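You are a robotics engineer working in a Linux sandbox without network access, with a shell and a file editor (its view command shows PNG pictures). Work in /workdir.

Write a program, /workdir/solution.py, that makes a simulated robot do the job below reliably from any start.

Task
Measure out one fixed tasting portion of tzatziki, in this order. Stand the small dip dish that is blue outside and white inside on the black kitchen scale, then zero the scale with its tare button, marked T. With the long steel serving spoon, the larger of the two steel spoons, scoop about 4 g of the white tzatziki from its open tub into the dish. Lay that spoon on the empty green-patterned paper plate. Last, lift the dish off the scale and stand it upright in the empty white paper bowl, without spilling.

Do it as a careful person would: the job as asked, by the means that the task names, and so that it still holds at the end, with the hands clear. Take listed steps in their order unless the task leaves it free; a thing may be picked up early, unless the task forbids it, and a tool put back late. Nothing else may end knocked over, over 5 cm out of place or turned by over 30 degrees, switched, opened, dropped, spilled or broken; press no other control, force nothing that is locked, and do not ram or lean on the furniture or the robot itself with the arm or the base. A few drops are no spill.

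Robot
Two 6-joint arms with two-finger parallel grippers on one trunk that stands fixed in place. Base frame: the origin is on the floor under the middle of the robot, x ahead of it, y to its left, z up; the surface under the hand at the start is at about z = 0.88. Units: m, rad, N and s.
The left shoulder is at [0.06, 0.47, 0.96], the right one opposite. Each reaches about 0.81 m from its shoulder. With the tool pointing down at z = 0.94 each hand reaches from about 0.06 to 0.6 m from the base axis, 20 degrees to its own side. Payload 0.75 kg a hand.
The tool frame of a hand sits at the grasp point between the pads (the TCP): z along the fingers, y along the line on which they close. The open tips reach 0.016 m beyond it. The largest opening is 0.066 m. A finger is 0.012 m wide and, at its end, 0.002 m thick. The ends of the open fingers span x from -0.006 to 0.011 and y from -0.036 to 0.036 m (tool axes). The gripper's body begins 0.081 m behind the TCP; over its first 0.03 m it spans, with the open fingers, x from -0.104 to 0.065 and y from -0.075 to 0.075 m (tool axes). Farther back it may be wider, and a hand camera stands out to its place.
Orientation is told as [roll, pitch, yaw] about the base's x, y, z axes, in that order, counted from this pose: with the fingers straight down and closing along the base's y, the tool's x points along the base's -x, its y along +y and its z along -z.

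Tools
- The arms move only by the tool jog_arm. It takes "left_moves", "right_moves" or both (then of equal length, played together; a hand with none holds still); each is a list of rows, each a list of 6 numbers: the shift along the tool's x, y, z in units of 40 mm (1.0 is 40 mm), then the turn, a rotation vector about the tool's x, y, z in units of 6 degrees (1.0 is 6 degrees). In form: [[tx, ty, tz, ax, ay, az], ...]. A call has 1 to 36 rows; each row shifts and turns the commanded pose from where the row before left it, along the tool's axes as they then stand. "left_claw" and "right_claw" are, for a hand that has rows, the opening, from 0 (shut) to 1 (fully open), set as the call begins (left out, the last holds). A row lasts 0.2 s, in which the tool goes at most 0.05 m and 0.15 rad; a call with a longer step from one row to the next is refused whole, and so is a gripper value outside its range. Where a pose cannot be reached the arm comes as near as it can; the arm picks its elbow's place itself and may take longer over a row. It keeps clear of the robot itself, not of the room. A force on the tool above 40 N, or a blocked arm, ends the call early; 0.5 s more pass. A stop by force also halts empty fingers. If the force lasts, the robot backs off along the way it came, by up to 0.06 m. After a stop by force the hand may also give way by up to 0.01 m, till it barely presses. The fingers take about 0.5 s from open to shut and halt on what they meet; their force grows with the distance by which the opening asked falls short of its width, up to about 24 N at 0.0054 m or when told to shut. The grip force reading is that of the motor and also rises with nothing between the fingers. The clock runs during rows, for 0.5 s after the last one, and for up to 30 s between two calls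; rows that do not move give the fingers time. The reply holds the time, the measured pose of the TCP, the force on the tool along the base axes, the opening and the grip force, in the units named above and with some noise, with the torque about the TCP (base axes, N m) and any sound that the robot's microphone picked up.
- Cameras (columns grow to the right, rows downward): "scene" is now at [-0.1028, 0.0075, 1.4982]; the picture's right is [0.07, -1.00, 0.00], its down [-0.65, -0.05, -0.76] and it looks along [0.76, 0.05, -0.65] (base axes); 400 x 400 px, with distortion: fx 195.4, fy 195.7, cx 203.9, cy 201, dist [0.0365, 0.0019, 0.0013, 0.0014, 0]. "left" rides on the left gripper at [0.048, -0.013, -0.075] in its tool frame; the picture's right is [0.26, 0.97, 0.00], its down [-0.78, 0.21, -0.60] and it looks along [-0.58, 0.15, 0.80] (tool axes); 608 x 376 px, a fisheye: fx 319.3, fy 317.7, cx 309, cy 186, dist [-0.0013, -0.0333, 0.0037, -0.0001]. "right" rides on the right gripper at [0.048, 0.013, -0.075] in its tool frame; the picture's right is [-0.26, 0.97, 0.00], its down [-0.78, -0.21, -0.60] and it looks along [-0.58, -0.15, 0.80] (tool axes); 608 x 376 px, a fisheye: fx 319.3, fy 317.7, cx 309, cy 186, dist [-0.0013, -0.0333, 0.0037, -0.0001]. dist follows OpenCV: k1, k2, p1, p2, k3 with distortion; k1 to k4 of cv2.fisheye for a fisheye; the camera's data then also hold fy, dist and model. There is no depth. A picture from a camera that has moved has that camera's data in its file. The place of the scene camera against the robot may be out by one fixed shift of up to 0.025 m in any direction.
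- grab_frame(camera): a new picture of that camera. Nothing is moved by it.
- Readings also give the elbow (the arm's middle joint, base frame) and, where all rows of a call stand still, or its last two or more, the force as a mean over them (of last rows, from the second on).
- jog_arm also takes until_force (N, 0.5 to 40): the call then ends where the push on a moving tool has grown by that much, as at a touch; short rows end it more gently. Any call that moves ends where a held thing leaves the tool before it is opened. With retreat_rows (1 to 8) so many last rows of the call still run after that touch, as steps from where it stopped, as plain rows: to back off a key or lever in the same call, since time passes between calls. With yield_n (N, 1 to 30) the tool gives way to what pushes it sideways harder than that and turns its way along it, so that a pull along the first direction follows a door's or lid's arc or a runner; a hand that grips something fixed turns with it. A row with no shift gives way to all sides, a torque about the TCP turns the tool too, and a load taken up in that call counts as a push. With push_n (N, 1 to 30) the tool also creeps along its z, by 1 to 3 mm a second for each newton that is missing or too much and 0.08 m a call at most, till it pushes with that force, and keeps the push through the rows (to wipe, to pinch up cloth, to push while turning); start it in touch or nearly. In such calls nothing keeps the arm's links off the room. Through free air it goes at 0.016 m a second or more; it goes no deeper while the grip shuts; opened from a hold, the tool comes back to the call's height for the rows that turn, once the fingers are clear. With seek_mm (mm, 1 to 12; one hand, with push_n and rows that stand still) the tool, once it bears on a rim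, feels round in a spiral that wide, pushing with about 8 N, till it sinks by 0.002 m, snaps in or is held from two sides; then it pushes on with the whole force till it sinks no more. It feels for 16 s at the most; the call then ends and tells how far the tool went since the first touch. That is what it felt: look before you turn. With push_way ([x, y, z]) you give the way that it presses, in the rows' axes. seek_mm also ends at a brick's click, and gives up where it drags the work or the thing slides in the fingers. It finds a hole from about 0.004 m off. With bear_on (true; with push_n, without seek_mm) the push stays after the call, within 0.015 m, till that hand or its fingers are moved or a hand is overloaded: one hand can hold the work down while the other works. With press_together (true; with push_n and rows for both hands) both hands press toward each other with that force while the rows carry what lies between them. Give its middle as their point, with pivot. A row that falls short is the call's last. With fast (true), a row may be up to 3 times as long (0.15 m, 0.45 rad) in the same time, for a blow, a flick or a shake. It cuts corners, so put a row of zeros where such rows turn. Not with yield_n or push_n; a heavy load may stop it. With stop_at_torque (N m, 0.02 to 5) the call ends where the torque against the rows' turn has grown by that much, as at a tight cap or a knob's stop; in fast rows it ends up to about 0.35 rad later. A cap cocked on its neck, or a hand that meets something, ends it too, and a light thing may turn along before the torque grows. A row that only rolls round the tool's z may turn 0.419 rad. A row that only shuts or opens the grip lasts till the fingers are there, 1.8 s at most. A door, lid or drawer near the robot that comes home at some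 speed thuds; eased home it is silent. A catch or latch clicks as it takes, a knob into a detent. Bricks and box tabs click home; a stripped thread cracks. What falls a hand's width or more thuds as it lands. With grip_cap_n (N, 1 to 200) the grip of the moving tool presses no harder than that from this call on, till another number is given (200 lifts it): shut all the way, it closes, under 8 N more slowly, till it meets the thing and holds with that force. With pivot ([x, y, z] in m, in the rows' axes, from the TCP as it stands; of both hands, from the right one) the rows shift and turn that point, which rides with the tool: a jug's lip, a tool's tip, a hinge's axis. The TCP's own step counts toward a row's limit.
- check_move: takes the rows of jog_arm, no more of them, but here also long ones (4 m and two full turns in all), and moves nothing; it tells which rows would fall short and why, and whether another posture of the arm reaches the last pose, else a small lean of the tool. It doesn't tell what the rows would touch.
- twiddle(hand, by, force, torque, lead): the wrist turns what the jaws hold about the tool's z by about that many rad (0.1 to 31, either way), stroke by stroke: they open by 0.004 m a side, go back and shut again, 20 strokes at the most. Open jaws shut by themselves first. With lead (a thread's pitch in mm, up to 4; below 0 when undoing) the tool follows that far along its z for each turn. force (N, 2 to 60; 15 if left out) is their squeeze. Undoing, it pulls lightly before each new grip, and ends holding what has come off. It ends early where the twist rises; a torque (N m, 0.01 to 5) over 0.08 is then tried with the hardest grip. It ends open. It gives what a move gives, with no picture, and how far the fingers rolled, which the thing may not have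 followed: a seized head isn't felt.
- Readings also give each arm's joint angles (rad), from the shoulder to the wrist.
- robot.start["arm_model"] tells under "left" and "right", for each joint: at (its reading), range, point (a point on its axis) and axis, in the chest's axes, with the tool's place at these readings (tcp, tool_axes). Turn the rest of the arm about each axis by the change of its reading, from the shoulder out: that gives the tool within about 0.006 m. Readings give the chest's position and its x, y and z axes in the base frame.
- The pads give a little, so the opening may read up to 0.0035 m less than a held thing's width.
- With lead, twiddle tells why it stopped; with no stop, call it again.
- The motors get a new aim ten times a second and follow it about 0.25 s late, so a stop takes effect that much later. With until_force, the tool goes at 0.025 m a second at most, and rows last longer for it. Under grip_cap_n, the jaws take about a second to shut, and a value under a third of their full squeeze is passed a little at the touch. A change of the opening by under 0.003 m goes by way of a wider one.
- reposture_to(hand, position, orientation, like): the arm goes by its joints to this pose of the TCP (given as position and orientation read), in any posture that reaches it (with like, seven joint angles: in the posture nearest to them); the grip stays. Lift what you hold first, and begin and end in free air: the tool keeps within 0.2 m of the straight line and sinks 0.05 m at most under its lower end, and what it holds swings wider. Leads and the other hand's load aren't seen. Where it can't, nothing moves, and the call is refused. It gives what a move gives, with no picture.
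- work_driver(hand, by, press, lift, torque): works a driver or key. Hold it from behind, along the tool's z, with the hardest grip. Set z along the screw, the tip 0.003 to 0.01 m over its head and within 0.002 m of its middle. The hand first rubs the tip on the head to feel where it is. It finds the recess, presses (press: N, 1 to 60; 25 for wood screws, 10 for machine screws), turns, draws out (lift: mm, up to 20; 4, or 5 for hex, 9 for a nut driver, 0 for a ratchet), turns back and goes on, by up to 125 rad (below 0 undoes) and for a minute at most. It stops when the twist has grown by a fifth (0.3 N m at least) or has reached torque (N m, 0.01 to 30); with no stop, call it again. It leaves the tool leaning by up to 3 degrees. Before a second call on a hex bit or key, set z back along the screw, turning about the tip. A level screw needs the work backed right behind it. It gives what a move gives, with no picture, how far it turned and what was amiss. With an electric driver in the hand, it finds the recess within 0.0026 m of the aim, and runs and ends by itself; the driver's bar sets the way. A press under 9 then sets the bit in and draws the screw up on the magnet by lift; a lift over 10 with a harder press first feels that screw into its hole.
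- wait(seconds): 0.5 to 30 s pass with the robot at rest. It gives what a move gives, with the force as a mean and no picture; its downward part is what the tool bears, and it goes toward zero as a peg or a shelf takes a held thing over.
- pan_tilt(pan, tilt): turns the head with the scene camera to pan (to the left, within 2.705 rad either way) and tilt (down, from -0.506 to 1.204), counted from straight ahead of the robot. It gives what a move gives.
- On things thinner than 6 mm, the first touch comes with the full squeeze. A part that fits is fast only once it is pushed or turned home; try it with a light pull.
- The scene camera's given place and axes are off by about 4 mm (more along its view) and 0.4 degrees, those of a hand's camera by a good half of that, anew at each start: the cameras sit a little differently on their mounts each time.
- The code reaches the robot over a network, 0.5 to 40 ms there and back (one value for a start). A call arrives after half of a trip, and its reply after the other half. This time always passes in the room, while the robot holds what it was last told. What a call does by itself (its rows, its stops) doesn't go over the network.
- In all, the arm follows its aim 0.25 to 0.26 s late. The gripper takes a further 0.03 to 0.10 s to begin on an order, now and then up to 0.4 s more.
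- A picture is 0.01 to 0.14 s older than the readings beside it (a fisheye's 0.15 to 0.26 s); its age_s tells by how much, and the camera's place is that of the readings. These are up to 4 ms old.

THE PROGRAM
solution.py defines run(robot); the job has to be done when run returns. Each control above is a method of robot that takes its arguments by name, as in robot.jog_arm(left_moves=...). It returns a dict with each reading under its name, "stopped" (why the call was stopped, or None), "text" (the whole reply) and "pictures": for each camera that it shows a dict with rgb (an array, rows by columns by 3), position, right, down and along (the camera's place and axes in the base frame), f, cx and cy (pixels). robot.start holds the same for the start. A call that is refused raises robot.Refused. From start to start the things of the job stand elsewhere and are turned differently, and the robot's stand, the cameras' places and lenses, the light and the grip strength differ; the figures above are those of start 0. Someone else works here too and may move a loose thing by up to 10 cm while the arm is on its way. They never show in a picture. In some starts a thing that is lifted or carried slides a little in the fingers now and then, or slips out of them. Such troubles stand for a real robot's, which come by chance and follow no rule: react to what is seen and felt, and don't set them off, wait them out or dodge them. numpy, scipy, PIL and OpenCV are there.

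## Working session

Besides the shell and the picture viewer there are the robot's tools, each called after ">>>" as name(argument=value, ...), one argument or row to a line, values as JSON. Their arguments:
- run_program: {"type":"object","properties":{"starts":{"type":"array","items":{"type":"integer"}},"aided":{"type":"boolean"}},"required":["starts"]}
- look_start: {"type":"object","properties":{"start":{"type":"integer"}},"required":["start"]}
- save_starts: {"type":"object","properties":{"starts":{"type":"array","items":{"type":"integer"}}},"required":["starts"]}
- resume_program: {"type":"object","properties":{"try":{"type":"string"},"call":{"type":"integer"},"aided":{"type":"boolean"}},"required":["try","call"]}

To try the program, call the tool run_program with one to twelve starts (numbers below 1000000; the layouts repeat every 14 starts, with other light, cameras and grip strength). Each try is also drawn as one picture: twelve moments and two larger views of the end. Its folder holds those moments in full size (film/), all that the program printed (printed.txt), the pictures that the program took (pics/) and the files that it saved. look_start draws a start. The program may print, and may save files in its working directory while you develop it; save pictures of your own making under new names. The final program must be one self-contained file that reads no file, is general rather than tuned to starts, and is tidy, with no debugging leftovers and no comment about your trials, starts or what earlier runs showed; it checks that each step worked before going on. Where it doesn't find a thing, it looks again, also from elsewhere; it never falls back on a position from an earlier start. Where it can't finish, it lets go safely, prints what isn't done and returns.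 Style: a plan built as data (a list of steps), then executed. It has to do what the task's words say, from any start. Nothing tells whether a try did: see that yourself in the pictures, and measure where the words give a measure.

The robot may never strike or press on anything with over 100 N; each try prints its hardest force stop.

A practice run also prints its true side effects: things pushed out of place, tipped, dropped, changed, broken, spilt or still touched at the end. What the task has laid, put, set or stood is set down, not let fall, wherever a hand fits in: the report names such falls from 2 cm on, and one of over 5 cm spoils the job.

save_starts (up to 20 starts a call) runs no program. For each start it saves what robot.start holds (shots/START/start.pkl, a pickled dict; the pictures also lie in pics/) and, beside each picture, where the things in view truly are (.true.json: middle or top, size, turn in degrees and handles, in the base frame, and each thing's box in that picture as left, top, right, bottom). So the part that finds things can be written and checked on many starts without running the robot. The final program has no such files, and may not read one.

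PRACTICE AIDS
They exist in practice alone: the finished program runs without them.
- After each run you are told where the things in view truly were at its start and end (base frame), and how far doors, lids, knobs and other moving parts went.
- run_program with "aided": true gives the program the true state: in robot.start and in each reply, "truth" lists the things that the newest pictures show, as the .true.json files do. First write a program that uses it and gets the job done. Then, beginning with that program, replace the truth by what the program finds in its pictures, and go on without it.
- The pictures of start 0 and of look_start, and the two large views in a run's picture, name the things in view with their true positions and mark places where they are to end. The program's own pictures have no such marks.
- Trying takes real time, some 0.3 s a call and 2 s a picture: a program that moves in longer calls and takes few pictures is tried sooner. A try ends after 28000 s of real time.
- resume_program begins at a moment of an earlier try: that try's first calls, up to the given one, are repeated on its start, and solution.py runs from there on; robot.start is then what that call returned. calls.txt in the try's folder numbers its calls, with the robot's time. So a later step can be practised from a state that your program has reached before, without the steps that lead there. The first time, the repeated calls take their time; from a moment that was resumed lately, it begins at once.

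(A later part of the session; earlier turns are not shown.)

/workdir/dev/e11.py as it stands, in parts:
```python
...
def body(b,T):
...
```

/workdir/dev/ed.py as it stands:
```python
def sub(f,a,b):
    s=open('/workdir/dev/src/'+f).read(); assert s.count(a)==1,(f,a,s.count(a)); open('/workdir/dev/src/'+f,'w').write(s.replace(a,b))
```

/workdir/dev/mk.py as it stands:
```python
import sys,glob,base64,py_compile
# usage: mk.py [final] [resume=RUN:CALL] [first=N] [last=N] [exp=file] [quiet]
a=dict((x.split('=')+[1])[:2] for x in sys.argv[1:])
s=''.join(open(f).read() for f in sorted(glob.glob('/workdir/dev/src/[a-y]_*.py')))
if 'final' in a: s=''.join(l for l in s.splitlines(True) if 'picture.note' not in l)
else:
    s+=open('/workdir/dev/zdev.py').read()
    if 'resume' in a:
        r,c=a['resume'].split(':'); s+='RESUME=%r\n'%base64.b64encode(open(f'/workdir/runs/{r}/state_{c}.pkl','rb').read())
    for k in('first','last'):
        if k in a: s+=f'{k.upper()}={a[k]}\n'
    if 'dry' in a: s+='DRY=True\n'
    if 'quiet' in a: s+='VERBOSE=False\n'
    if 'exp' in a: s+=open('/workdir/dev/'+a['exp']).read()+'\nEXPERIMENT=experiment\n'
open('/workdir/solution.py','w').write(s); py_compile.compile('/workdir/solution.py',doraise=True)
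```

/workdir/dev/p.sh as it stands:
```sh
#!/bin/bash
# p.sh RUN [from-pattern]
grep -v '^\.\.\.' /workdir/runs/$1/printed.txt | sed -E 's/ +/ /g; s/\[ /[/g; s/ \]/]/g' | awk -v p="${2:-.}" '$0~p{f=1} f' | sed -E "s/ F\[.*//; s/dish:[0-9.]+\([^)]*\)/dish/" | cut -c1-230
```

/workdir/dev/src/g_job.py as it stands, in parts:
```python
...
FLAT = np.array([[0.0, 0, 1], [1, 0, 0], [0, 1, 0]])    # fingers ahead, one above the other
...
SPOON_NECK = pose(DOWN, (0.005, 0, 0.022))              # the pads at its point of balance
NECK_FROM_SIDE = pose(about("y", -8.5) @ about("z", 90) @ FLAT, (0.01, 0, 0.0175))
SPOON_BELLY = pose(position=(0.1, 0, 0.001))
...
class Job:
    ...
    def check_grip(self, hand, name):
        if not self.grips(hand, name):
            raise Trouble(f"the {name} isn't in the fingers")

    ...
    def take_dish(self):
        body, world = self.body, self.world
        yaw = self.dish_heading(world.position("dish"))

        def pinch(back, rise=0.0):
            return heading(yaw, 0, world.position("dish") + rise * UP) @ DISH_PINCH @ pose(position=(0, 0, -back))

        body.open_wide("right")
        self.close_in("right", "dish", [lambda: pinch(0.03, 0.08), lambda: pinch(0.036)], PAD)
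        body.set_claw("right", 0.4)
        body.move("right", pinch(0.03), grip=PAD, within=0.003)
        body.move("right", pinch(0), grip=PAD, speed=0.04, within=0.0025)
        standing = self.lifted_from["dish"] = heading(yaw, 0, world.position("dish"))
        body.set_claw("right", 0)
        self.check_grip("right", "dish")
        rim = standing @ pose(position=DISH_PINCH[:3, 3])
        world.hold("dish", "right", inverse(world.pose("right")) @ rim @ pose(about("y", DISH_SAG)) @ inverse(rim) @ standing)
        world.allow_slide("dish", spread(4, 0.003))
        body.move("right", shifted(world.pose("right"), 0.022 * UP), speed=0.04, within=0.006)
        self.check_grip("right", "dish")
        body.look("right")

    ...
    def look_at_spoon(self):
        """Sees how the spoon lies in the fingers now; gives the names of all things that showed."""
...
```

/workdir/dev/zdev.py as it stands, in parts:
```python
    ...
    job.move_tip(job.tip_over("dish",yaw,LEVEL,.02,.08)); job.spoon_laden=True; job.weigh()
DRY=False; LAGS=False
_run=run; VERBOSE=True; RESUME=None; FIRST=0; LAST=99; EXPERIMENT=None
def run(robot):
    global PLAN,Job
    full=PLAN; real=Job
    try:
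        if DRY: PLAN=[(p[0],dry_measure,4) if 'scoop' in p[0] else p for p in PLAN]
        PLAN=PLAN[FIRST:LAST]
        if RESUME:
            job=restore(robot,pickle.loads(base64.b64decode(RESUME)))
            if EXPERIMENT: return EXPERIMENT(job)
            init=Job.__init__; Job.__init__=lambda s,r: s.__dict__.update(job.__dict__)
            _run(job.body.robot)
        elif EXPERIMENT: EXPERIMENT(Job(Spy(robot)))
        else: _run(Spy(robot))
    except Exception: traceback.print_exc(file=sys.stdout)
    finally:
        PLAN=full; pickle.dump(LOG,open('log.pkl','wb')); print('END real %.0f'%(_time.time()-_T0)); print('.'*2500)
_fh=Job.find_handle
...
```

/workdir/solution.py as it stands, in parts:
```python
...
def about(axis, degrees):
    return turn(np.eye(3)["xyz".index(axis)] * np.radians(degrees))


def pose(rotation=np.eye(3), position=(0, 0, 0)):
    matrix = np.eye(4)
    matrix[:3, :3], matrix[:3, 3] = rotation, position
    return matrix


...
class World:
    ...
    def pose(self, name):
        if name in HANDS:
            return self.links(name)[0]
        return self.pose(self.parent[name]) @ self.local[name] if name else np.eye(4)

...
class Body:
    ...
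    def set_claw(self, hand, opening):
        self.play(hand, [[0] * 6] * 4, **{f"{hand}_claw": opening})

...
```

>>> run_program(
  starts=[0,2,4,6,7,9,10,13],
  aided=true,
)

```text
start 0: the program ran to its end; ended at 150 s after 118 calls; force stops 0; side effects: serving spoon is still touched; picture: runs/058_start0/film.png
truly, at the start (base frame, m): dip dish middle [0.316, -0.06, 0.895], turned 111.0 degrees; kitchen scale pan top [0.548, -0.15, 0.898], turned -90.0 degrees; kitchen scale tare button middle [0.444, -0.205, 0.899], slid to -0.0 (shut 0.0, open 0.002); serving spoon middle [0.365, 0.133, 0.89], turned 0.0 degrees; tzatziki tub middle [0.544, 0.027, 0.914], turned -4.0 degrees; paper plate middle [0.368, 0.309, 0.891], turned 1.0 degrees; paper bowl middle [0.36, -0.29, 0.901], turned -90.0 degrees; kitchen scale middle [0.53, -0.15, 0.889], turned -90.0 degrees
truly, at the end (base frame, m): dip dish middle [0.316, -0.06, 0.895], turned 111.0 degrees; kitchen scale pan top [0.548, -0.15, 0.898], turned -90.0 degrees; serving spoon middle [0.442, 0.066, 1.018], turned -20.0 degrees; tzatziki tub middle [0.544, 0.027, 0.914], turned -4.0 degrees; paper plate middle [0.368, 0.309, 0.891], turned 1.0 degrees; paper bowl middle [0.36, -0.29, 0.901], turned -90.0 degrees; kitchen scale middle [0.53, -0.15, 0.889], turned -90.0 degrees; tzatziki tub lid middle [0.75, 0.1, 0.885], turned -90.0 degrees
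truly, parts that move: kitchen scale tare button slides from 0 (shut) to 2 (open) mm: -0 at the start, -0 to -0 on the way, -0 at the end
.....................................................................................................................................................................................................................................................................................................................................................................................................................................................................................................................................................................................................................................................................................................................................................................................................................................................................................................................................................................................................................................................................................................................................................................................................................................................................................................................................................................................................................................................................................................................................................................................................................................................................................................................................................................................................................................................................................................................................................................................................................................................................................................................................................................................................................................................................................................................................................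..............................................................................................................................................................................................................................................

start 2: the program ran to its end; ended at 201 s after 145 calls; force stops 0; side effects: serving spoon is still touched; picture: runs/058_start2/film.png
truly, at the start (base frame, m): dip dish middle [0.287, -0.058, 0.895], turned 33.0 degrees; kitchen scale pan top [0.498, -0.2, 0.898], turned -90.0 degrees; kitchen scale tare button middle [0.394, -0.255, 0.899], slid to -0.0 (shut 0.0, open 0.002); serving spoon middle [0.315, 0.083, 0.89], turned 0.0 degrees; tzatziki tub middle [0.536, 0.029, 0.914], turned 83.0 degrees; paper plate middle [0.383, 0.314, 0.891], turned -82.0 degrees; paper bowl middle [0.31, -0.34, 0.901], turned -90.0 degrees; kitchen scale middle [0.48, -0.2, 0.889], turned -90.0 degrees
truly, at the end (base frame, m): dip dish middle [0.287, -0.058, 0.895], turned 33.0 degrees; kitchen scale pan top [0.498, -0.2, 0.898], turned -90.0 degrees; kitchen scale tare button middle [0.394, -0.255, 0.899], slid to -0.0 (shut 0.0, open 0.002); serving spoon middle [0.442, 0.069, 1.018], turned -18.0 degrees; tzatziki tub middle [0.536, 0.029, 0.914], turned 83.0 degrees; paper plate middle [0.383, 0.314, 0.891], turned -82.0 degrees; paper bowl middle [0.31, -0.34, 0.901], turned -90.0 degrees; kitchen scale middle [0.48, -0.2, 0.889], turned -90.0 degrees; tzatziki tub lid middle [0.7, 0.05, 0.885], turned -90.0 degrees
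truly, parts that move: kitchen scale tare button slides from 0 (shut) to 2 (open) mm: -0 at the start, -0 to -0 on the way, -0 at the end
.....................................................................................................................................................................................................................................................................................................................................................................................................................................................................................................................................................................................................................................................................................................................................................................................................................................................................................................................................................................................................................................................................................................................................................................................................................................................................................................................................................................................................................................................................................................................................................................................................................................................................................................................................................................................................................................................................................................................................................................................................................................................................................................................................................................................................................................................................................................................................................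..............................................................................................................................................................................................................................................

start 4: the program ran to its end; ended at 144 s after 109 calls; force stops 0; side effects: serving spoon is still touched; picture: runs/058_start4/film.png
truly, at the start (base frame, m): dip dish middle [0.265, -0.018, 0.895], turned -133.0 degrees; kitchen scale pan top [0.498, -0.15, 0.898], turned -90.0 degrees; kitchen scale tare button middle [0.394, -0.205, 0.899], slid to -0.0 (shut 0.0, open 0.002); serving spoon middle [0.315, 0.133, 0.89], turned 0.0 degrees; tzatziki tub middle [0.535, 0.073, 0.914], turned 0.0 degrees; paper plate middle [0.36, 0.418, 0.891], turned -116.0 degrees; paper bowl middle [0.31, -0.29, 0.901], turned -90.0 degrees; kitchen scale middle [0.48, -0.15, 0.889], turned -90.0 degrees
truly, at the end (base frame, m): dip dish middle [0.265, -0.018, 0.895], turned -133.0 degrees; kitchen scale pan top [0.498, -0.15, 0.898], turned -90.0 degrees; kitchen scale tare button middle [0.394, -0.205, 0.899], slid to -0.0 (shut 0.0, open 0.002); serving spoon middle [0.441, 0.106, 1.011], turned -20.0 degrees; tzatziki tub middle [0.535, 0.073, 0.914], turned 0.0 degrees; paper plate middle [0.36, 0.418, 0.891], turned -116.0 degrees; paper bowl middle [0.31, -0.29, 0.901], turned -90.0 degrees; kitchen scale middle [0.48, -0.15, 0.889], turned -90.0 degrees; tzatziki tub lid middle [0.7, 0.1, 0.885], turned -90.0 degrees
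truly, parts that move: kitchen scale tare button slides from 0 (shut) to 2 (open) mm: -0 at the start, -0 to -0 on the way, -0 at the end
.....................................................................................................................................................................................................................................................................................................................................................................................................................................................................................................................................................................................................................................................................................................................................................................................................................................................................................................................................................................................................................................................................................................................................................................................................................................................................................................................................................................................................................................................................................................................................................................................................................................................................................................................................................................................................................................................................................................................................................................................................................................................................................................................................................................................................................................................................................................................................................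..............................................................................................................................................................................................................................................

start 6: the program ran to its end; ended at 143 s after 111 calls; force stops 0; side effects: serving spoon is still touched; picture: runs/058_start6/film.png
truly, at the start (base frame, m): dip dish middle [0.284, -0.179, 0.895], turned 81.0 degrees; kitchen scale pan top [0.498, -0.2, 0.898], turned -90.0 degrees; kitchen scale tare button middle [0.394, -0.255, 0.899], slid to -0.0 (shut 0.0, open 0.002); serving spoon middle [0.315, 0.083, 0.89], turned 0.0 degrees; tzatziki tub middle [0.559, -0.001, 0.914], turned 76.0 degrees; paper plate middle [0.352, 0.306, 0.891], turned -4.0 degrees; paper bowl middle [0.31, -0.34, 0.901], turned -90.0 degrees; kitchen scale middle [0.48, -0.2, 0.889], turned -90.0 degrees
truly, at the end (base frame, m): dip dish middle [0.284, -0.179, 0.895], turned 81.0 degrees; kitchen scale pan top [0.498, -0.2, 0.898], turned -90.0 degrees; kitchen scale tare button middle [0.394, -0.255, 0.899], slid to -0.0 (shut 0.0, open 0.002); serving spoon middle [0.465, 0.033, 1.017], turned -18.0 degrees; tzatziki tub middle [0.559, -0.001, 0.914], turned 76.0 degrees; paper plate middle [0.352, 0.306, 0.891], turned -4.0 degrees; paper bowl middle [0.31, -0.34, 0.901], turned -90.0 degrees; kitchen scale middle [0.48, -0.2, 0.889], turned -90.0 degrees; tzatziki tub lid middle [0.7, 0.05, 0.885], turned -90.0 degrees
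truly, parts that move: kitchen scale tare button slides from 0 (shut) to 2 (open) mm: -0 at the start, -0 to -0 on the way, -0 at the end
.....................................................................................................................................................................................................................................................................................................................................................................................................................................................................................................................................................................................................................................................................................................................................................................................................................................................................................................................................................................................................................................................................................................................................................................................................................................................................................................................................................................................................................................................................................................................................................................................................................................................................................................................................................................................................................................................................................................................................................................................................................................................................................................................................................................................................................................................................................................................................................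..............................................................................................................................................................................................................................................

start 7: the program ran to its end; ended at 194 s after 141 calls; force stops 0; side effects: serving spoon is still touched; picture: runs/058_start7/film.png
truly, at the start (base frame, m): dip dish middle [0.28, -0.113, 0.895], turned -45.0 degrees; kitchen scale pan top [0.498, -0.2, 0.898], turned -90.0 degrees; kitchen scale tare button middle [0.394, -0.255, 0.899], slid to -0.0 (shut 0.0, open 0.002); serving spoon middle [0.315, 0.083, 0.89], turned 0.0 degrees; tzatziki tub middle [0.525, 0.02, 0.914], turned 0.0 degrees; paper plate middle [0.352, 0.29, 0.891], turned 162.0 degrees; paper bowl middle [0.31, -0.34, 0.901], turned -90.0 degrees; kitchen scale middle [0.48, -0.2, 0.889], turned -90.0 degrees
truly, at the end (base frame, m): dip dish middle [0.28, -0.113, 0.895], turned -45.0 degrees; kitchen scale pan top [0.498, -0.2, 0.898], turned -90.0 degrees; kitchen scale tare button middle [0.394, -0.255, 0.899], slid to -0.0 (shut 0.0, open 0.002); serving spoon middle [0.425, 0.06, 1.016], turned -20.0 degrees; tzatziki tub middle [0.525, 0.02, 0.914], turned 0.0 degrees; paper plate middle [0.352, 0.29, 0.891], turned 162.0 degrees; paper bowl middle [0.31, -0.34, 0.901], turned -90.0 degrees; kitchen scale middle [0.48, -0.2, 0.889], turned -90.0 degrees; tzatziki tub lid middle [0.7, 0.05, 0.885], turned -90.0 degrees
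truly, parts that move: kitchen scale tare button slides from 0 (shut) to 2 (open) mm: -0 at the start, -0 to -0 on the way, -0 at the end
.....................................................................................................................................................................................................................................................................................................................................................................................................................................................................................................................................................................................................................................................................................................................................................................................................................................................................................................................................................................................................................................................................................................................................................................................................................................................................................................................................................................................................................................................................................................................................................................................................................................................................................................................................................................................................................................................................................................................................................................................................................................................................................................................................................................................................................................................................................................................................................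..............................................................................................................................................................................................................................................

start 9: the program ran to its end; ended at 102 s after 88 calls; force stops 0; side effects: serving spoon is still touched; picture: runs/058_start9/film.png
truly, at the start (base frame, m): dip dish middle [0.324, -0.083, 0.895], turned 135.0 degrees; kitchen scale pan top [0.548, -0.15, 0.898], turned -90.0 degrees; kitchen scale tare button middle [0.444, -0.205, 0.899], slid to -0.0 (shut 0.0, open 0.002); serving spoon middle [0.365, 0.133, 0.89], turned 0.0 degrees; tzatziki tub middle [0.592, 0.086, 0.914], turned -34.0 degrees; paper plate middle [0.389, 0.366, 0.891], turned -97.0 degrees; paper bowl middle [0.36, -0.29, 0.901], turned -90.0 degrees; kitchen scale middle [0.53, -0.15, 0.889], turned -90.0 degrees
truly, at the end (base frame, m): dip dish middle [0.324, -0.083, 0.895], turned 135.0 degrees; kitchen scale pan top [0.548, -0.15, 0.898], turned -90.0 degrees; kitchen scale tare button middle [0.444, -0.205, 0.899], slid to -0.0 (shut 0.0, open 0.002); serving spoon middle [0.477, 0.076, 1.018], turned -29.0 degrees; tzatziki tub middle [0.592, 0.086, 0.914], turned -34.0 degrees; paper plate middle [0.389, 0.366, 0.891], turned -97.0 degrees; paper bowl middle [0.36, -0.29, 0.901], turned -90.0 degrees; kitchen scale middle [0.53, -0.15, 0.889], turned -90.0 degrees; tzatziki tub lid middle [0.75, 0.1, 0.885], turned -90.0 degrees
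truly, parts that move: kitchen scale tare button slides from 0 (shut) to 2 (open) mm: -0 at the start, -0 to -0 on the way, -0 at the end
.....................................................................................................................................................................................................................................................................................................................................................................................................................................................................................................................................................................................................................................................................................................................................................................................................................................................................................................................................................................................................................................................................................................................................................................................................................................................................................................................................................................................................................................................................................................................................................................................................................................................................................................................................................................................................................................................................................................................................................................................................................................................................................................................................................................................................................................................................................................................................................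..............................................................................................................................................................................................................................................

start 10: the program ran to its end; ended at 153 s after 118 calls; force stops 0; side effects: serving spoon is still touched; picture: runs/058_start10/film.png
truly, at the start (base frame, m): dip dish middle [0.438, -0.074, 0.895], turned 104.0 degrees; kitchen scale pan top [0.648, -0.2, 0.898], turned -90.0 degrees; kitchen scale tare button middle [0.544, -0.255, 0.899], slid to -0.0 (shut 0.0, open 0.002); serving spoon middle [0.465, 0.083, 0.89], turned 0.0 degrees; tzatziki tub middle [0.63, 0.0, 0.914], turned -90.0 degrees; paper plate middle [0.501, 0.346, 0.891], turned -44.0 degrees; paper bowl middle [0.46, -0.34, 0.901], turned -90.0 degrees; kitchen scale middle [0.63, -0.2, 0.889], turned -90.0 degrees
truly, at the end (base frame, m): dip dish middle [0.438, -0.074, 0.895], turned 104.0 degrees; kitchen scale pan top [0.648, -0.2, 0.898], turned -90.0 degrees; serving spoon middle [0.532, 0.038, 1.018], turned -21.0 degrees; tzatziki tub middle [0.63, 0.0, 0.914], turned -90.0 degrees; paper plate middle [0.501, 0.346, 0.891], turned -44.0 degrees; paper bowl middle [0.46, -0.34, 0.901], turned -90.0 degrees; kitchen scale middle [0.63, -0.2, 0.889], turned -90.0 degrees
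truly, parts that move: kitchen scale tare button slides from 0 (shut) to 2 (open) mm: -0 at the start, -0 to -0 on the way, -0 at the end
.....................................................................................................................................................................................................................................................................................................................................................................................................................................................................................................................................................................................................................................................................................................................................................................................................................................................................................................................................................................................................................................................................................................................................................................................................................................................................................................................................................................................................................................................................................................................................................................................................................................................................................................................................................................................................................................................................................................................................................................................................................................................................................................................................................................................................................................................................................................................................................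..............................................................................................................................................................................................................................................

start 13: the program ran to its end; ended at 166 s after 132 calls; force stops 0; side effects: serving spoon is still touched; picture: runs/058_start13/film.png
truly, at the start (base frame, m): dip dish middle [0.311, -0.085, 0.895], turned -84.0 degrees; kitchen scale pan top [0.498, -0.15, 0.898], turned -90.0 degrees; kitchen scale tare button middle [0.394, -0.205, 0.899], slid to -0.0 (shut 0.0, open 0.002); serving spoon middle [0.315, 0.133, 0.89], turned 0.0 degrees; tzatziki tub middle [0.522, 0.028, 0.914], turned 81.0 degrees; paper plate middle [0.415, 0.321, 0.891], turned -90.0 degrees; paper bowl middle [0.31, -0.29, 0.901], turned -90.0 degrees; kitchen scale middle [0.48, -0.15, 0.889], turned -90.0 degrees
truly, at the end (base frame, m): dip dish middle [0.311, -0.085, 0.895], turned -84.0 degrees; kitchen scale pan top [0.498, -0.15, 0.898], turned -90.0 degrees; kitchen scale tare button middle [0.394, -0.205, 0.899], slid to -0.0 (shut 0.0, open 0.002); serving spoon middle [0.425, 0.069, 1.017], turned -20.0 degrees; tzatziki tub middle [0.522, 0.028, 0.914], turned 81.0 degrees; paper plate middle [0.415, 0.321, 0.891], turned -90.0 degrees; paper bowl middle [0.31, -0.29, 0.901], turned -90.0 degrees; kitchen scale middle [0.48, -0.15, 0.889], turned -90.0 degrees; tzatziki tub lid middle [0.7, 0.1, 0.885], turned -90.0 degrees
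truly, parts that move: kitchen scale tare button slides from 0 (shut) to 2 (open) mm: -0 at the start, -0 to -0 on the way, -0 at the end
.....................................................................................................................................................................................................................................................................................................................................................................................................................................................................................................................................................................................................................................................................................................................................................................................................................................................................................................................................................................................................................................................................................................................................................................................................................................................................................................................................................................................................................................................................................................................................................................................................................................................................................................................................................................................................................................................................................................................................................................................................................................................................................................................................................................................................................................................................................................................................................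..............................................................................................................................................................................................................................................
```

```bash
cd /workdir/dev; for n in 9 0; do grep -E "^X|Trying|SLIDE|handle" /workdir/runs/058_start$n/printed.txt | cut -c1-120; done; ./p.sh 058_start9 "checkpoint regrip" | head -30; grep -v grab /workdir/runs/058_start9/calls.txt | sed -n 18,32p | cut -c1-160
```

```text
  handle -2.5 w1.5 true -1 yaw -1
  handle -2.5 w1.5 true -1 yaw -1
X 9 start R 66.0 L 1.5 h -2.5 [0.363, 0.136, 0.913] 1.0 13 t 30
  handle -2.5 w1.5 true -0 yaw -1
  SLIDE spoon left camera
  handle -2.5 w1.5 true -2 yaw -0
Trying to regrip: the spoon isn't in the fingers.
X 9 0.007 R 26.0 L 1.9 h -2.5 [0.462, 0.064, 1.03] -43.0 12 t 66
  handle 6.0 w1.9 true 4 yaw -28
  handle 6.5 w1.9 true 5 yaw -28
Trying to regrip: the spoon isn't in the fingers.
X 9 -0.002 R 26.0 L 1.9 h 6.0 [0.477, 0.076, 1.018] -29.0 13 t 98
  handle 0.5 w1.9 true 1 yaw -14
Trying to regrip: the spoon isn't to be seen in the fingers.
X 9 -0.008 R 26.0 L 1.9 h 0.5 [0.477, 0.076, 1.018] -29.0 13 t 100
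  handle 0.5 w1.9 true 1 yaw -14
Trying to regrip: the spoon isn't to be seen in the fingers.
X 9 -0.002 R 26.0 L 1.9 h 0.5 [0.477, 0.076, 1.018] -29.0 13 t 102
  handle -3.5 w2.0 true -0 yaw -1
  handle -5.0 w2.0 true -0 yaw -1
X 0 start R 66.0 L 2.0 h -3.5 [0.363, 0.131, 0.913] 0.0 13 t 34
  handle -4.0 w2.0 true -3 yaw -0
  handle -3.5 w2.0 true -2 yaw 0
Trying to regrip: the spoon isn't in the fingers.
X 0 0.007 R 26.0 L 2.0 h -3.5 [0.442, 0.065, 1.017] -19.0 14 t 65
  handle -4.5 w2.0 true -1 yaw 0
  handle -3.0 w2.0 true -1 yaw 0
Trying to regrip: the spoon isn't in the fingers.
X 0 -0.002 R 26.0 L 2.0 h -3.5 [0.444, 0.069, 1.014] -19.0 14 t 93
  handle -4.0 w2.0 true -2 yaw -0
  handle -3.5 w2.0 true -1 yaw -0
Trying to regrip: the spoon isn't in the fingers.
X 0 -0.008 R 26.0 L 2.0 h -3.5 [0.445, 0.064, 1.017] -19.0 14 t 123
  handle -4.5 w2.0 true -1 yaw -0
  SLIDE spoon left camera
  handle -3.5 w2.0 true -2 yaw -0
Trying to regrip: the spoon isn't in the fingers.
X 0 -0.002 R 26.0 L 2.0 h -3.5 [0.442, 0.066, 1.018] -20.0 14 t 150
## checkpoint regrip_spoon call 27 t 30.3 real 86
 L13 c30 t35 left 
 handle -2.5 w1.5 true -0 yaw -1
 SLIDE spoon left camera
 L14 c31 t35 left tub:1.00 spoon:0.86(tip[-1.7 2.6 -1.8] yaw-0.0 pitch15.5/15)
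 L15 c32 t35 right tub:0.99 dish scale:0.86 spoon:0.62(tip[2.2 -0.1 -3.8] yaw-0.1 pitch15.4/15)
 L16 c39 t46 left 
 handle -2.5 w1.5 true -2 yaw -0
 L17 c40 t46 left tub:0.96 spoon:0.86(tip[2.2 -2.6 -1.5] yaw-0.9 pitch13.9/14)
 L18 c41 t46 right tub:0.74 spoon:0.79(tip[1.4 -2.1 -2.6] yaw-0.9 pitch14.0/14)
Trying to regrip: the spoon isn't in the fingers.
X 9 0.007 R 26.0 L 1.9 h -2.5 [0.462, 0.064, 1.03] -43.0 12 t 66
## checkpoint regrip_spoon call 53 t 66.5 real 189
 L19 c54 t66 left 
 handle 6.0 w1.9 true 4 yaw -28
 L20 c55 t66 left tub:1.00 spoon:0.56(tip[60.8 115.1 -9.9] yaw28.6 pitch14.0/12)
 L21 c56 t66 right bowl:1.00 [tub 0.4] dish scale:0.55
 L22 c62 t76 left 
 handle 6.5 w1.9 true 5 yaw -28
 L23 c63 t76 left tub:0.95 [spoon 0.8](tip[61.8 115.3 -8.7] yaw28.9 pitch13.7/12)
 L24 c64 t76 right tub:0.74 spoon:0.62(tip[62.3 115.3 -6.6] yaw28.9 pitch13.3/12)
Trying to regrip: the spoon isn't in the fingers.
X 9 -0.002 R 26.0 L 1.9 h 6.0 [0.477, 0.076, 1.018] -29.0 13 t 98
## checkpoint regrip_spoon call 78 t 98.4 real 280
 L25 c79 t98 left 
 handle 0.5 w1.9 true 1 yaw -14
 L26 c80 t98 left tub:1.00 [spoon 0.8](tip[28.1 71.2 -2.7] yaw16.4 pitch13.2/13)
 L27 c81 t98 right bowl:1.00 [tub 0.3] dish scale:0.57
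Trying to regrip: the spoon isn't to be seen in the fingers.
X 9 -0.008 R 26.0 L 1.9 h 0.5 [0.477, 0.076, 1.018] -29.0 13 t 100
35 37.6 s jog_arm
36 44.4 s jog_arm
37 45.5 s jog_arm
38 46.4 s jog_arm
42 48.2 s jog_arm
43 50.5 s jog_arm
44 51.6 s jog_arm
45 52.5 s jog_arm
46 54.0 s jog_arm
47 55.4 s jog_arm
48 57.1 s jog_arm
49 59.6 s jog_arm
50 61.1 s wait
51 62.2 s jog_arm
52 66.5 s jog_arm
```

```bash
cd /workdir/dev; cat > e1.py <<'EOF'
from ed import sub
sub('g_job.py','''NECK_FROM_SIDE = pose(about("y", -8.5) @ about("z", 90) @ FLAT, (0.01, 0, 0.0175))''','''NECK_FROM_SIDE = pose(about("y", -9.7) @ about("z", 90) @ FLAT, (-0.035, 0.008, 0.0108))''')
sub('g_job.py','''        try:
            body.set_claw("right", 0)
            self.check_grip("right", "spoon")
            spoon, slant''','''        try:
            body.set_claw("right", 0.06)
            body.set_claw("right", 0)
            self.look_at_spoon()
            spoon, slant''')
EOF
python3 e1.py; sed -i "s/print('.'\*2500)/print('.'*2500 if PADDING else '')/; s/^DRY=False; LAGS=False/DRY=False; LAGS=False; PADDING=True/" zdev.py; python3 mk.py exp=x3.py; grep -n "NECK_FROM_SIDE =" ../solution.py; cat src/b_shapes.py | sed -n 1,136p
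```

```text
894:NECK_FROM_SIDE = pose(about("y", -9.7) @ about("z", 90) @ FLAT, (-0.035, 0.008, 0.0108))


# ---------------------------------------------------------------- what the things look like
# Sizes are in mm, from the middle of a thing's foot; x runs away from its user.

BRIGHT, DARK, SHINY = 1, -1, 0


def rings(*radii_and_heights, at=(0, 0)):
    angles = np.linspace(0, 2 * np.pi, 96, endpoint=False)
    return np.vstack([np.c_[at[0] + r * np.cos(angles), at[1] + r * np.sin(angles), np.full(96, z)]
                      for r, z in radii_and_heights]) / 1000


def slab(middle, half_x, half_y, corner, *heights):
    return np.vstack([rings(*[(corner, z) for z in heights],
                            at=(middle + i * (half_x - corner), j * (half_y - corner)))
                      for i in (-1, 1) for j in (-1, 1)])


def resampled(line, lengths, count):
    """Evenly spaced points of a polyline, and its direction at them."""
    along = np.r_[0, np.cumsum(lengths)]
    at = np.linspace(0, along[-1], count + 1)
    marks = np.stack([np.interp(at, along, column) for column in line.T], 1)
    middles = np.stack([np.interp((at[1:] + at[:-1]) / 2, along, column) for column in line.T], 1)
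    return middles, np.diff(marks, axis=0)


class Solid:
    """A convex part: its outline is the hull of a cloud of points."""

    def __init__(self, tone, count, cloud):
        self.tone, self.count, self.cloud = tone, count, cloud

    def outline(self, eye):
        ahead = unit(self.cloud.mean(0) - eye)
        right = unit(np.cross(ahead, [0.01, 0.02, 1]))
        seen = (self.cloud - eye) @ np.array([right, np.cross(ahead, right), ahead]).T
        flat = seen[:, :2] / np.maximum(seen[:, 2:], 0.005)
        ring = cv2.convexHull(np.float32(flat * 1000), returnPoints=False).ravel()
        ring = np.r_[ring, ring[0]]
        points, ways = resampled(self.cloud[ring], np.linalg.norm(np.diff(flat[ring], axis=0), axis=1), self.count)
        return points, unit(np.cross(ways, points - eye))


class Edge:
    """A part's edge, given as a polyline with the part on its left as seen from above."""

    def __init__(self, tone, count, line):
        self.tone, self.count, self.line = tone, count, np.array(line) / 1000

    def outline(self, eye):
        points, ways = resampled(self.line, np.linalg.norm(np.diff(self.line, axis=0), axis=1), self.count)
        return points, unit(np.cross(ways, eye - points))


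def spoon_bowl():
    x, y, _ = rings(*[(1000 * share, 0) for share in (1, 0.85, 0.6, 0.3)]).T
    return np.c_[93.7 + 39.3 * x, 28.4 * y * (1 - 0.06 * x), 1.8 + 1.4 * x + 16.2 * np.hypot(x, y) ** 1.65] / 1000


def spoon_handle():
    side = np.array([(-134.3, 2, 1.4), (-131.3, 6.4, 1.4), (-125, 8.1, 1.4), (-110, 8, 1.3), (-90, 8, 2), (-60, 7.2, 6.5),
                     (-30, 5.8, 11.6), (0, 4.6, 16.1), (30, 3.8, 20.3), (50, 5, 19.5)])
    return np.vstack([side[::-1], side * [1, -1, 1]])


def handle_rim():
    """The rounded end of the spoon's handle, in metres."""
    arc = np.radians(np.linspace(60, -70, 16))
    return np.c_[-125.3 - 9 * np.cos(arc), 8 * np.sin(arc), 0 * arc + 2] / 1000


def finger_edges(hand):
    far = np.array([(19.1, 34.8, -20), (8.1, 33.1, 16.9), (-2, 33, 16.5), (-9.6, 33, -20)])
    near = np.array([(20.6, 35, -20), (9, 32.8, 15.5), (-2, 33, 16.7), (-5.2, 33, -20)])
    one, other = (far, near) if hand == "left" else (near, far)
    return [Edge(DARK, 40, one), Edge(DARK, 40, other[::-1] * [1, -1, 1])]


SHAPES = {
    "plate": [Solid(BRIGHT, 120, rings((128.8, 20)))],
    "bowl": [Solid(BRIGHT, 100, rings((90.2, 38.9), (86.7, 42.2), (58, 0)))],
    "tub": [Solid(BRIGHT, 80, rings((55.2, 66.8), (55.2, 63.5), (47.1, 0.9)))],
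    "dish": [Solid(BRIGHT, 80, rings((41.4, 29.8)))],
    "scale": [Solid(DARK, 70, slab(0, 109.9, 84, 18, 6.9, 16.3)), Solid(BRIGHT, 40, slab(-85.6, 12.2, 30.2, 0.3, 17.7))],
    "spoon": [Solid(SHINY, 36, spoon_bowl()), Edge(SHINY, 70, spoon_handle())],
    "left fingers": finger_edges("left"),
    "right fingers": finger_edges("right"),
}
THINGS = ("plate", "bowl", "tub", "dish", "scale", "spoon")
ROUND = ("plate", "bowl", "tub", "dish")
LEAST_SUPPORT = {"plate": 0.8, "bowl": 0.8, "tub": 0.7, "dish": 0.8, "scale": 0.6, "spoon": 0.6}    # of the outline


def pale(r, g, b):
    return np.minimum(r, b) > 0.3


def black(r, g, b):
    return g < -0.15


def plain(r, g, b):
    return (np.abs(g) < 0.2) & (np.abs(r - b) < 0.15)


def steel(r, g, b):
    return (g > 0.15) & (np.abs(r - b) < 0.35)


# For each thing: a place on it (None: around it), its colour against the ground, and the least share of that colour.
COLOURS = {
    "plate": [(rings((30, 2), (70, 2)), pale, 0.7)],
    "bowl": [(rings((84, 41)), pale, 0.7), (rings((45, 2)), pale, 0.6)],
    "tub": [(rings((20, 44), (40, 44), (35, 10)), pale, 0.7)],
    "dish": [(rings((15, 28), (33, 28)), pale, 0.6)],
    "scale": [(slab(18, 65, 65, 50, 18), black, 0.4)],
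    "spoon": [(None, plain, 0.55), (spoon_handle() * [1, 0.6, 1] / 1000, steel, 0.25), (spoon_bowl(), steel, 0.25)],
}

# Pixels that a hand's own fingers cover in the left camera, shut and open.
FINGER_COVER = np.array([
    [[(311, 117), (195, 164), (110, 150), (55, 376), (290, 376), (305, 150)],
     [(311, 117), (452, 218), (535, 235), (600, 376), (305, 376), (305, 150)]],
    [[(206, 94), (50, 139), (-20, 150), (-60, 376), (98, 376), (203, 124)],
     [(409, 142), (560, 241), (620, 262), (680, 376), (426, 376), (398, 166)]]])
FULL_OPENING = 0.066


def outline(name, frame):
    """Points, outward normals and tones of a thing's outline, in its own axes; frame is its pose in the camera."""
    parts = [part.outline(inverse(frame)[:3, 3]) for part in SHAPES[name]]
    tones = np.concatenate([np.full(part.count, part.tone) for part in SHAPES[name]])
    return np.vstack([p[0] for p in parts]), np.vstack([p[1] for p in parts]), tones
```

>>> run_program(
  starts=[1,4,6,7,9,10,13],
  aided=true,
)

```text
start 1: the program ran to its end; ended at 149 s after 127 calls; force stops 0; side effects: serving spoon is still touched; picture: runs/059_start1/film.png
truly, at the start (base frame, m): dip dish middle [0.302, -0.028, 0.895], turned 179.0 degrees; kitchen scale pan top [0.498, -0.15, 0.898], turned -90.0 degrees; kitchen scale tare button middle [0.394, -0.205, 0.899], slid to -0.0 (shut 0.0, open 0.002); serving spoon middle [0.315, 0.133, 0.89], turned 0.0 degrees; tzatziki tub middle [0.496, 0.02, 0.914], turned 97.0 degrees; paper plate middle [0.371, 0.425, 0.891], turned -17.0 degrees; paper bowl middle [0.31, -0.29, 0.901], turned -90.0 degrees; kitchen scale middle [0.48, -0.15, 0.889], turned -90.0 degrees
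truly, at the end (base frame, m): dip dish middle [0.302, -0.028, 0.895], turned 179.0 degrees; kitchen scale pan top [0.498, -0.15, 0.898], turned -90.0 degrees; kitchen scale tare button middle [0.394, -0.205, 0.899], slid to -0.0 (shut 0.0, open 0.002); serving spoon middle [0.397, 0.052, 1.018], turned -20.0 degrees; tzatziki tub middle [0.496, 0.02, 0.914], turned 97.0 degrees; paper plate middle [0.371, 0.425, 0.891], turned -17.0 degrees; paper bowl middle [0.31, -0.29, 0.901], turned -90.0 degrees; kitchen scale middle [0.48, -0.15, 0.889], turned -90.0 degrees; tzatziki tub lid middle [0.7, 0.1, 0.885], turned -90.0 degrees
truly, parts that move: kitchen scale tare button slides from 0 (shut) to 2 (open) mm: -0 at the start, -0 to -0 on the way, -0 at the end
...................................................................................................................................................................................................................................................................................................................................................................................................................................................................................................................................................................................................................................................................................................................................................................................................................................................................................................................................................................................................................................................................................................................................................................................................................................................................................................................................................................................................................................................................................................................................................................................................................................................................................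................................................................................................................................................................................................................................................................................................................................................................................................................................................................................................................................................................................................................................................................................................................................................................................................................................................................................................................

start 4: the program ran to its end; ended at 100 s after 89 calls; force stops 0; side effects: serving spoon is still touched; picture: runs/059_start4/film.png
truly, at the start (base frame, m): dip dish middle [0.265, -0.018, 0.895], turned -133.0 degrees; kitchen scale pan top [0.498, -0.15, 0.898], turned -90.0 degrees; kitchen scale tare button middle [0.394, -0.205, 0.899], slid to -0.0 (shut 0.0, open 0.002); serving spoon middle [0.315, 0.133, 0.89], turned 0.0 degrees; tzatziki tub middle [0.535, 0.073, 0.914], turned 0.0 degrees; paper plate middle [0.36, 0.418, 0.891], turned -116.0 degrees; paper bowl middle [0.31, -0.29, 0.901], turned -90.0 degrees; kitchen scale middle [0.48, -0.15, 0.889], turned -90.0 degrees
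truly, at the end (base frame, m): dip dish middle [0.265, -0.018, 0.895], turned -133.0 degrees; kitchen scale pan top [0.498, -0.15, 0.898], turned -90.0 degrees; kitchen scale tare button middle [0.394, -0.205, 0.899], slid to -0.0 (shut 0.0, open 0.002); serving spoon middle [0.403, 0.059, 1.03], turned -52.0 degrees; tzatziki tub middle [0.535, 0.073, 0.914], turned 0.0 degrees; paper plate middle [0.36, 0.418, 0.891], turned -116.0 degrees; paper bowl middle [0.31, -0.29, 0.901], turned -90.0 degrees; kitchen scale middle [0.48, -0.15, 0.889], turned -90.0 degrees; tzatziki tub lid middle [0.7, 0.1, 0.885], turned -90.0 degrees
truly, parts that move: kitchen scale tare button slides from 0 (shut) to 2 (open) mm: -0 at the start, -0 to -0 on the way, -0 at the end
...................................................................................................................................................................................................................................................................................................................................................................................................................................................................................................................................................................................................................................................................................................................................................................................................................................................................................................................................................................................................................................................................................................................................................................................................................................................................................................................................................................................................................................................................................................................................................................................................................................................................................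................................................................................................................................................................................................................................................................................................................................................................................................................................................................................................................................................................................................................................................................................................................................................................................................................................................................................................................

start 6: the program ran to its end; ended at 149 s after 128 calls; force stops 0; side effects: serving spoon is still touched; picture: runs/059_start6/film.png
truly, at the start (base frame, m): dip dish middle [0.284, -0.179, 0.895], turned 81.0 degrees; kitchen scale pan top [0.498, -0.2, 0.898], turned -90.0 degrees; kitchen scale tare button middle [0.394, -0.255, 0.899], slid to -0.0 (shut 0.0, open 0.002); serving spoon middle [0.315, 0.083, 0.89], turned 0.0 degrees; tzatziki tub middle [0.559, -0.001, 0.914], turned 76.0 degrees; paper plate middle [0.352, 0.306, 0.891], turned -4.0 degrees; paper bowl middle [0.31, -0.34, 0.901], turned -90.0 degrees; kitchen scale middle [0.48, -0.2, 0.889], turned -90.0 degrees
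truly, at the end (base frame, m): dip dish middle [0.284, -0.179, 0.895], turned 81.0 degrees; kitchen scale pan top [0.498, -0.2, 0.898], turned -90.0 degrees; kitchen scale tare button middle [0.394, -0.255, 0.899], slid to -0.0 (shut 0.0, open 0.002); serving spoon middle [0.469, 0.035, 1.015], turned -17.0 degrees; tzatziki tub middle [0.559, -0.001, 0.914], turned 76.0 degrees; paper plate middle [0.352, 0.306, 0.891], turned -4.0 degrees; paper bowl middle [0.31, -0.34, 0.901], turned -90.0 degrees; kitchen scale middle [0.48, -0.2, 0.889], turned -90.0 degrees; tzatziki tub lid middle [0.7, 0.05, 0.885], turned -90.0 degrees
truly, parts that move: kitchen scale tare button slides from 0 (shut) to 2 (open) mm: -0 at the start, -0 to -0 on the way, -0 at the end
....................................................................................................................................................................................................................................................................................................................................................................................................................................................................................................................................................................................................................................................................................................................................................................................................................................................................................................................................................................................................................................................................................................................................................................................................................................................................................................................................................................................................................................................................................................................................................................................................................................................................................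...............................................................................................................................................................................................................................................................................................................................................................................................................................................................................................................................................................................................................................................................................................................................................................................................................................................................................................................

start 7: the program ran to its end; ended at 147 s after 123 calls; force stops 0; side effects: serving spoon is still touched; picture: runs/059_start7/film.png
truly, at the start (base frame, m): dip dish middle [0.28, -0.113, 0.895], turned -45.0 degrees; kitchen scale pan top [0.498, -0.2, 0.898], turned -90.0 degrees; kitchen scale tare button middle [0.394, -0.255, 0.899], slid to -0.0 (shut 0.0, open 0.002); serving spoon middle [0.315, 0.083, 0.89], turned 0.0 degrees; tzatziki tub middle [0.525, 0.02, 0.914], turned 0.0 degrees; paper plate middle [0.352, 0.29, 0.891], turned 162.0 degrees; paper bowl middle [0.31, -0.34, 0.901], turned -90.0 degrees; kitchen scale middle [0.48, -0.2, 0.889], turned -90.0 degrees
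truly, at the end (base frame, m): dip dish middle [0.28, -0.113, 0.895], turned -45.0 degrees; kitchen scale pan top [0.498, -0.2, 0.898], turned -90.0 degrees; kitchen scale tare button middle [0.394, -0.255, 0.899], slid to -0.0 (shut 0.0, open 0.002); serving spoon middle [0.428, 0.058, 1.018], turned -19.0 degrees; tzatziki tub middle [0.525, 0.02, 0.914], turned 0.0 degrees; paper plate middle [0.352, 0.29, 0.891], turned 162.0 degrees; paper bowl middle [0.31, -0.34, 0.901], turned -90.0 degrees; kitchen scale middle [0.48, -0.2, 0.889], turned -90.0 degrees; tzatziki tub lid middle [0.7, 0.05, 0.885], turned -90.0 degrees
truly, parts that move: kitchen scale tare button slides from 0 (shut) to 2 (open) mm: -0 at the start, -0 to -0 on the way, -0 at the end
.......................................................................................................................................................................................................................................................................................................................................................................................................................................................................................................................................................................................................................................................................................................................................................................................................................................................................................................................................................................................................................................................................................................................................................................................................................................................................................................................................................................................................................................................................................................................................................................................................................................................................................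............................................................................................................................................................................................................................................................................................................................................................................................................................................................................................................................................................................................................................................................................................................................................................................................................................................................................................................

start 9: the program ran to its end; ended at 162 s after 140 calls; force stops 0; side effects: serving spoon is still touched; picture: runs/059_start9/film.png
truly, at the start (base frame, m): dip dish middle [0.324, -0.083, 0.895], turned 135.0 degrees; kitchen scale pan top [0.548, -0.15, 0.898], turned -90.0 degrees; kitchen scale tare button middle [0.444, -0.205, 0.899], slid to -0.0 (shut 0.0, open 0.002); serving spoon middle [0.365, 0.133, 0.89], turned 0.0 degrees; tzatziki tub middle [0.592, 0.086, 0.914], turned -34.0 degrees; paper plate middle [0.389, 0.366, 0.891], turned -97.0 degrees; paper bowl middle [0.36, -0.29, 0.901], turned -90.0 degrees; kitchen scale middle [0.53, -0.15, 0.889], turned -90.0 degrees
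truly, at the end (base frame, m): dip dish middle [0.324, -0.083, 0.895], turned 135.0 degrees; kitchen scale pan top [0.548, -0.15, 0.898], turned -90.0 degrees; kitchen scale tare button middle [0.444, -0.205, 0.899], slid to -0.0 (shut 0.0, open 0.002); serving spoon middle [0.493, 0.119, 1.025], turned -21.0 degrees; tzatziki tub middle [0.592, 0.086, 0.914], turned -34.0 degrees; paper plate middle [0.389, 0.366, 0.891], turned -97.0 degrees; paper bowl middle [0.36, -0.29, 0.901], turned -90.0 degrees; kitchen scale middle [0.53, -0.15, 0.889], turned -90.0 degrees; tzatziki tub lid middle [0.75, 0.1, 0.885], turned -90.0 degrees
truly, parts that move: kitchen scale tare button slides from 0 (shut) to 2 (open) mm: -0 at the start, -0 to -0 on the way, -0 at the end
................................................................................................................................................................................................................................................................................................................................................................................................................................................................................................................................................................................................................................................................................................................................................................................................................................................................................................................................................................................................................................................................................................................................................................................................................................................................................................................................................................................................................................................................................................................................................................................................................................................................................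...................................................................................................................................................................................................................................................................................................................................................................................................................................................................................................................................................................................................................................................................................................................................................................................................................................................................................................................

start 10: the program ran to its end; ended at 160 s after 134 calls; force stops 0; side effects: serving spoon is still touched; picture: runs/059_start10/film.png
truly, at the start (base frame, m): dip dish middle [0.438, -0.074, 0.895], turned 104.0 degrees; kitchen scale pan top [0.648, -0.2, 0.898], turned -90.0 degrees; kitchen scale tare button middle [0.544, -0.255, 0.899], slid to -0.0 (shut 0.0, open 0.002); serving spoon middle [0.465, 0.083, 0.89], turned 0.0 degrees; tzatziki tub middle [0.63, 0.0, 0.914], turned -90.0 degrees; paper plate middle [0.501, 0.346, 0.891], turned -44.0 degrees; paper bowl middle [0.46, -0.34, 0.901], turned -90.0 degrees; kitchen scale middle [0.63, -0.2, 0.889], turned -90.0 degrees
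truly, at the end (base frame, m): dip dish middle [0.438, -0.074, 0.895], turned 104.0 degrees; kitchen scale pan top [0.648, -0.2, 0.898], turned -90.0 degrees; serving spoon middle [0.533, 0.035, 1.016], turned -20.0 degrees; tzatziki tub middle [0.63, 0.0, 0.914], turned -90.0 degrees; paper plate middle [0.501, 0.346, 0.891], turned -44.0 degrees; paper bowl middle [0.46, -0.34, 0.901], turned -90.0 degrees; kitchen scale middle [0.63, -0.2, 0.889], turned -90.0 degrees
truly, parts that move: kitchen scale tare button slides from 0 (shut) to 2 (open) mm: -0 at the start, -0 to -0 on the way, -0 at the end
.....................................................................................................................................................................................................................................................................................................................................................................................................................................................................................................................................................................................................................................................................................................................................................................................................................................................................................................................................................................................................................................................................................................................................................................................................................................................................................................................................................................................................................................................................................................................................................................................................................................................................................................................................................................................................................................................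..............................................................................................................................................................................................................................................................................................................................................................................................................................................................................................................................................................................................................................................................................................................................................

start 13: the program ran to its end; ended at 151 s after 123 calls; force stops 0; side effects: serving spoon is still touched; picture: runs/059_start13/film.png
truly, at the start (base frame, m): dip dish middle [0.311, -0.085, 0.895], turned -84.0 degrees; kitchen scale pan top [0.498, -0.15, 0.898], turned -90.0 degrees; kitchen scale tare button middle [0.394, -0.205, 0.899], slid to -0.0 (shut 0.0, open 0.002); serving spoon middle [0.315, 0.133, 0.89], turned 0.0 degrees; tzatziki tub middle [0.522, 0.028, 0.914], turned 81.0 degrees; paper plate middle [0.415, 0.321, 0.891], turned -90.0 degrees; paper bowl middle [0.31, -0.29, 0.901], turned -90.0 degrees; kitchen scale middle [0.48, -0.15, 0.889], turned -90.0 degrees
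truly, at the end (base frame, m): dip dish middle [0.311, -0.085, 0.895], turned -84.0 degrees; kitchen scale pan top [0.498, -0.15, 0.898], turned -90.0 degrees; kitchen scale tare button middle [0.394, -0.205, 0.899], slid to -0.0 (shut 0.0, open 0.002); serving spoon middle [0.43, 0.06, 1.015], turned -20.0 degrees; tzatziki tub middle [0.522, 0.028, 0.914], turned 81.0 degrees; paper plate middle [0.415, 0.321, 0.891], turned -90.0 degrees; paper bowl middle [0.31, -0.29, 0.901], turned -90.0 degrees; kitchen scale middle [0.48, -0.15, 0.889], turned -90.0 degrees; tzatziki tub lid middle [0.7, 0.1, 0.885], turned -90.0 degrees
truly, parts that move: kitchen scale tare button slides from 0 (shut) to 2 (open) mm: -0 at the start, -0 to -0 on the way, -0 at the end
....................................................................................................................................................................................................................................................................................................................................................................................................................................................................................................................................................................................................................................................................................................................................................................................................................................................................................................................................................................................................................................................................................................................................................................................................................................................................................................................................................................................................................................................................................................................................................................................................................................................................................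...............................................................................................................................................................................................................................................................................................................................................................................................................................................................................................................................................................................................................................................................................................................................................................................................................................................................................................................
```

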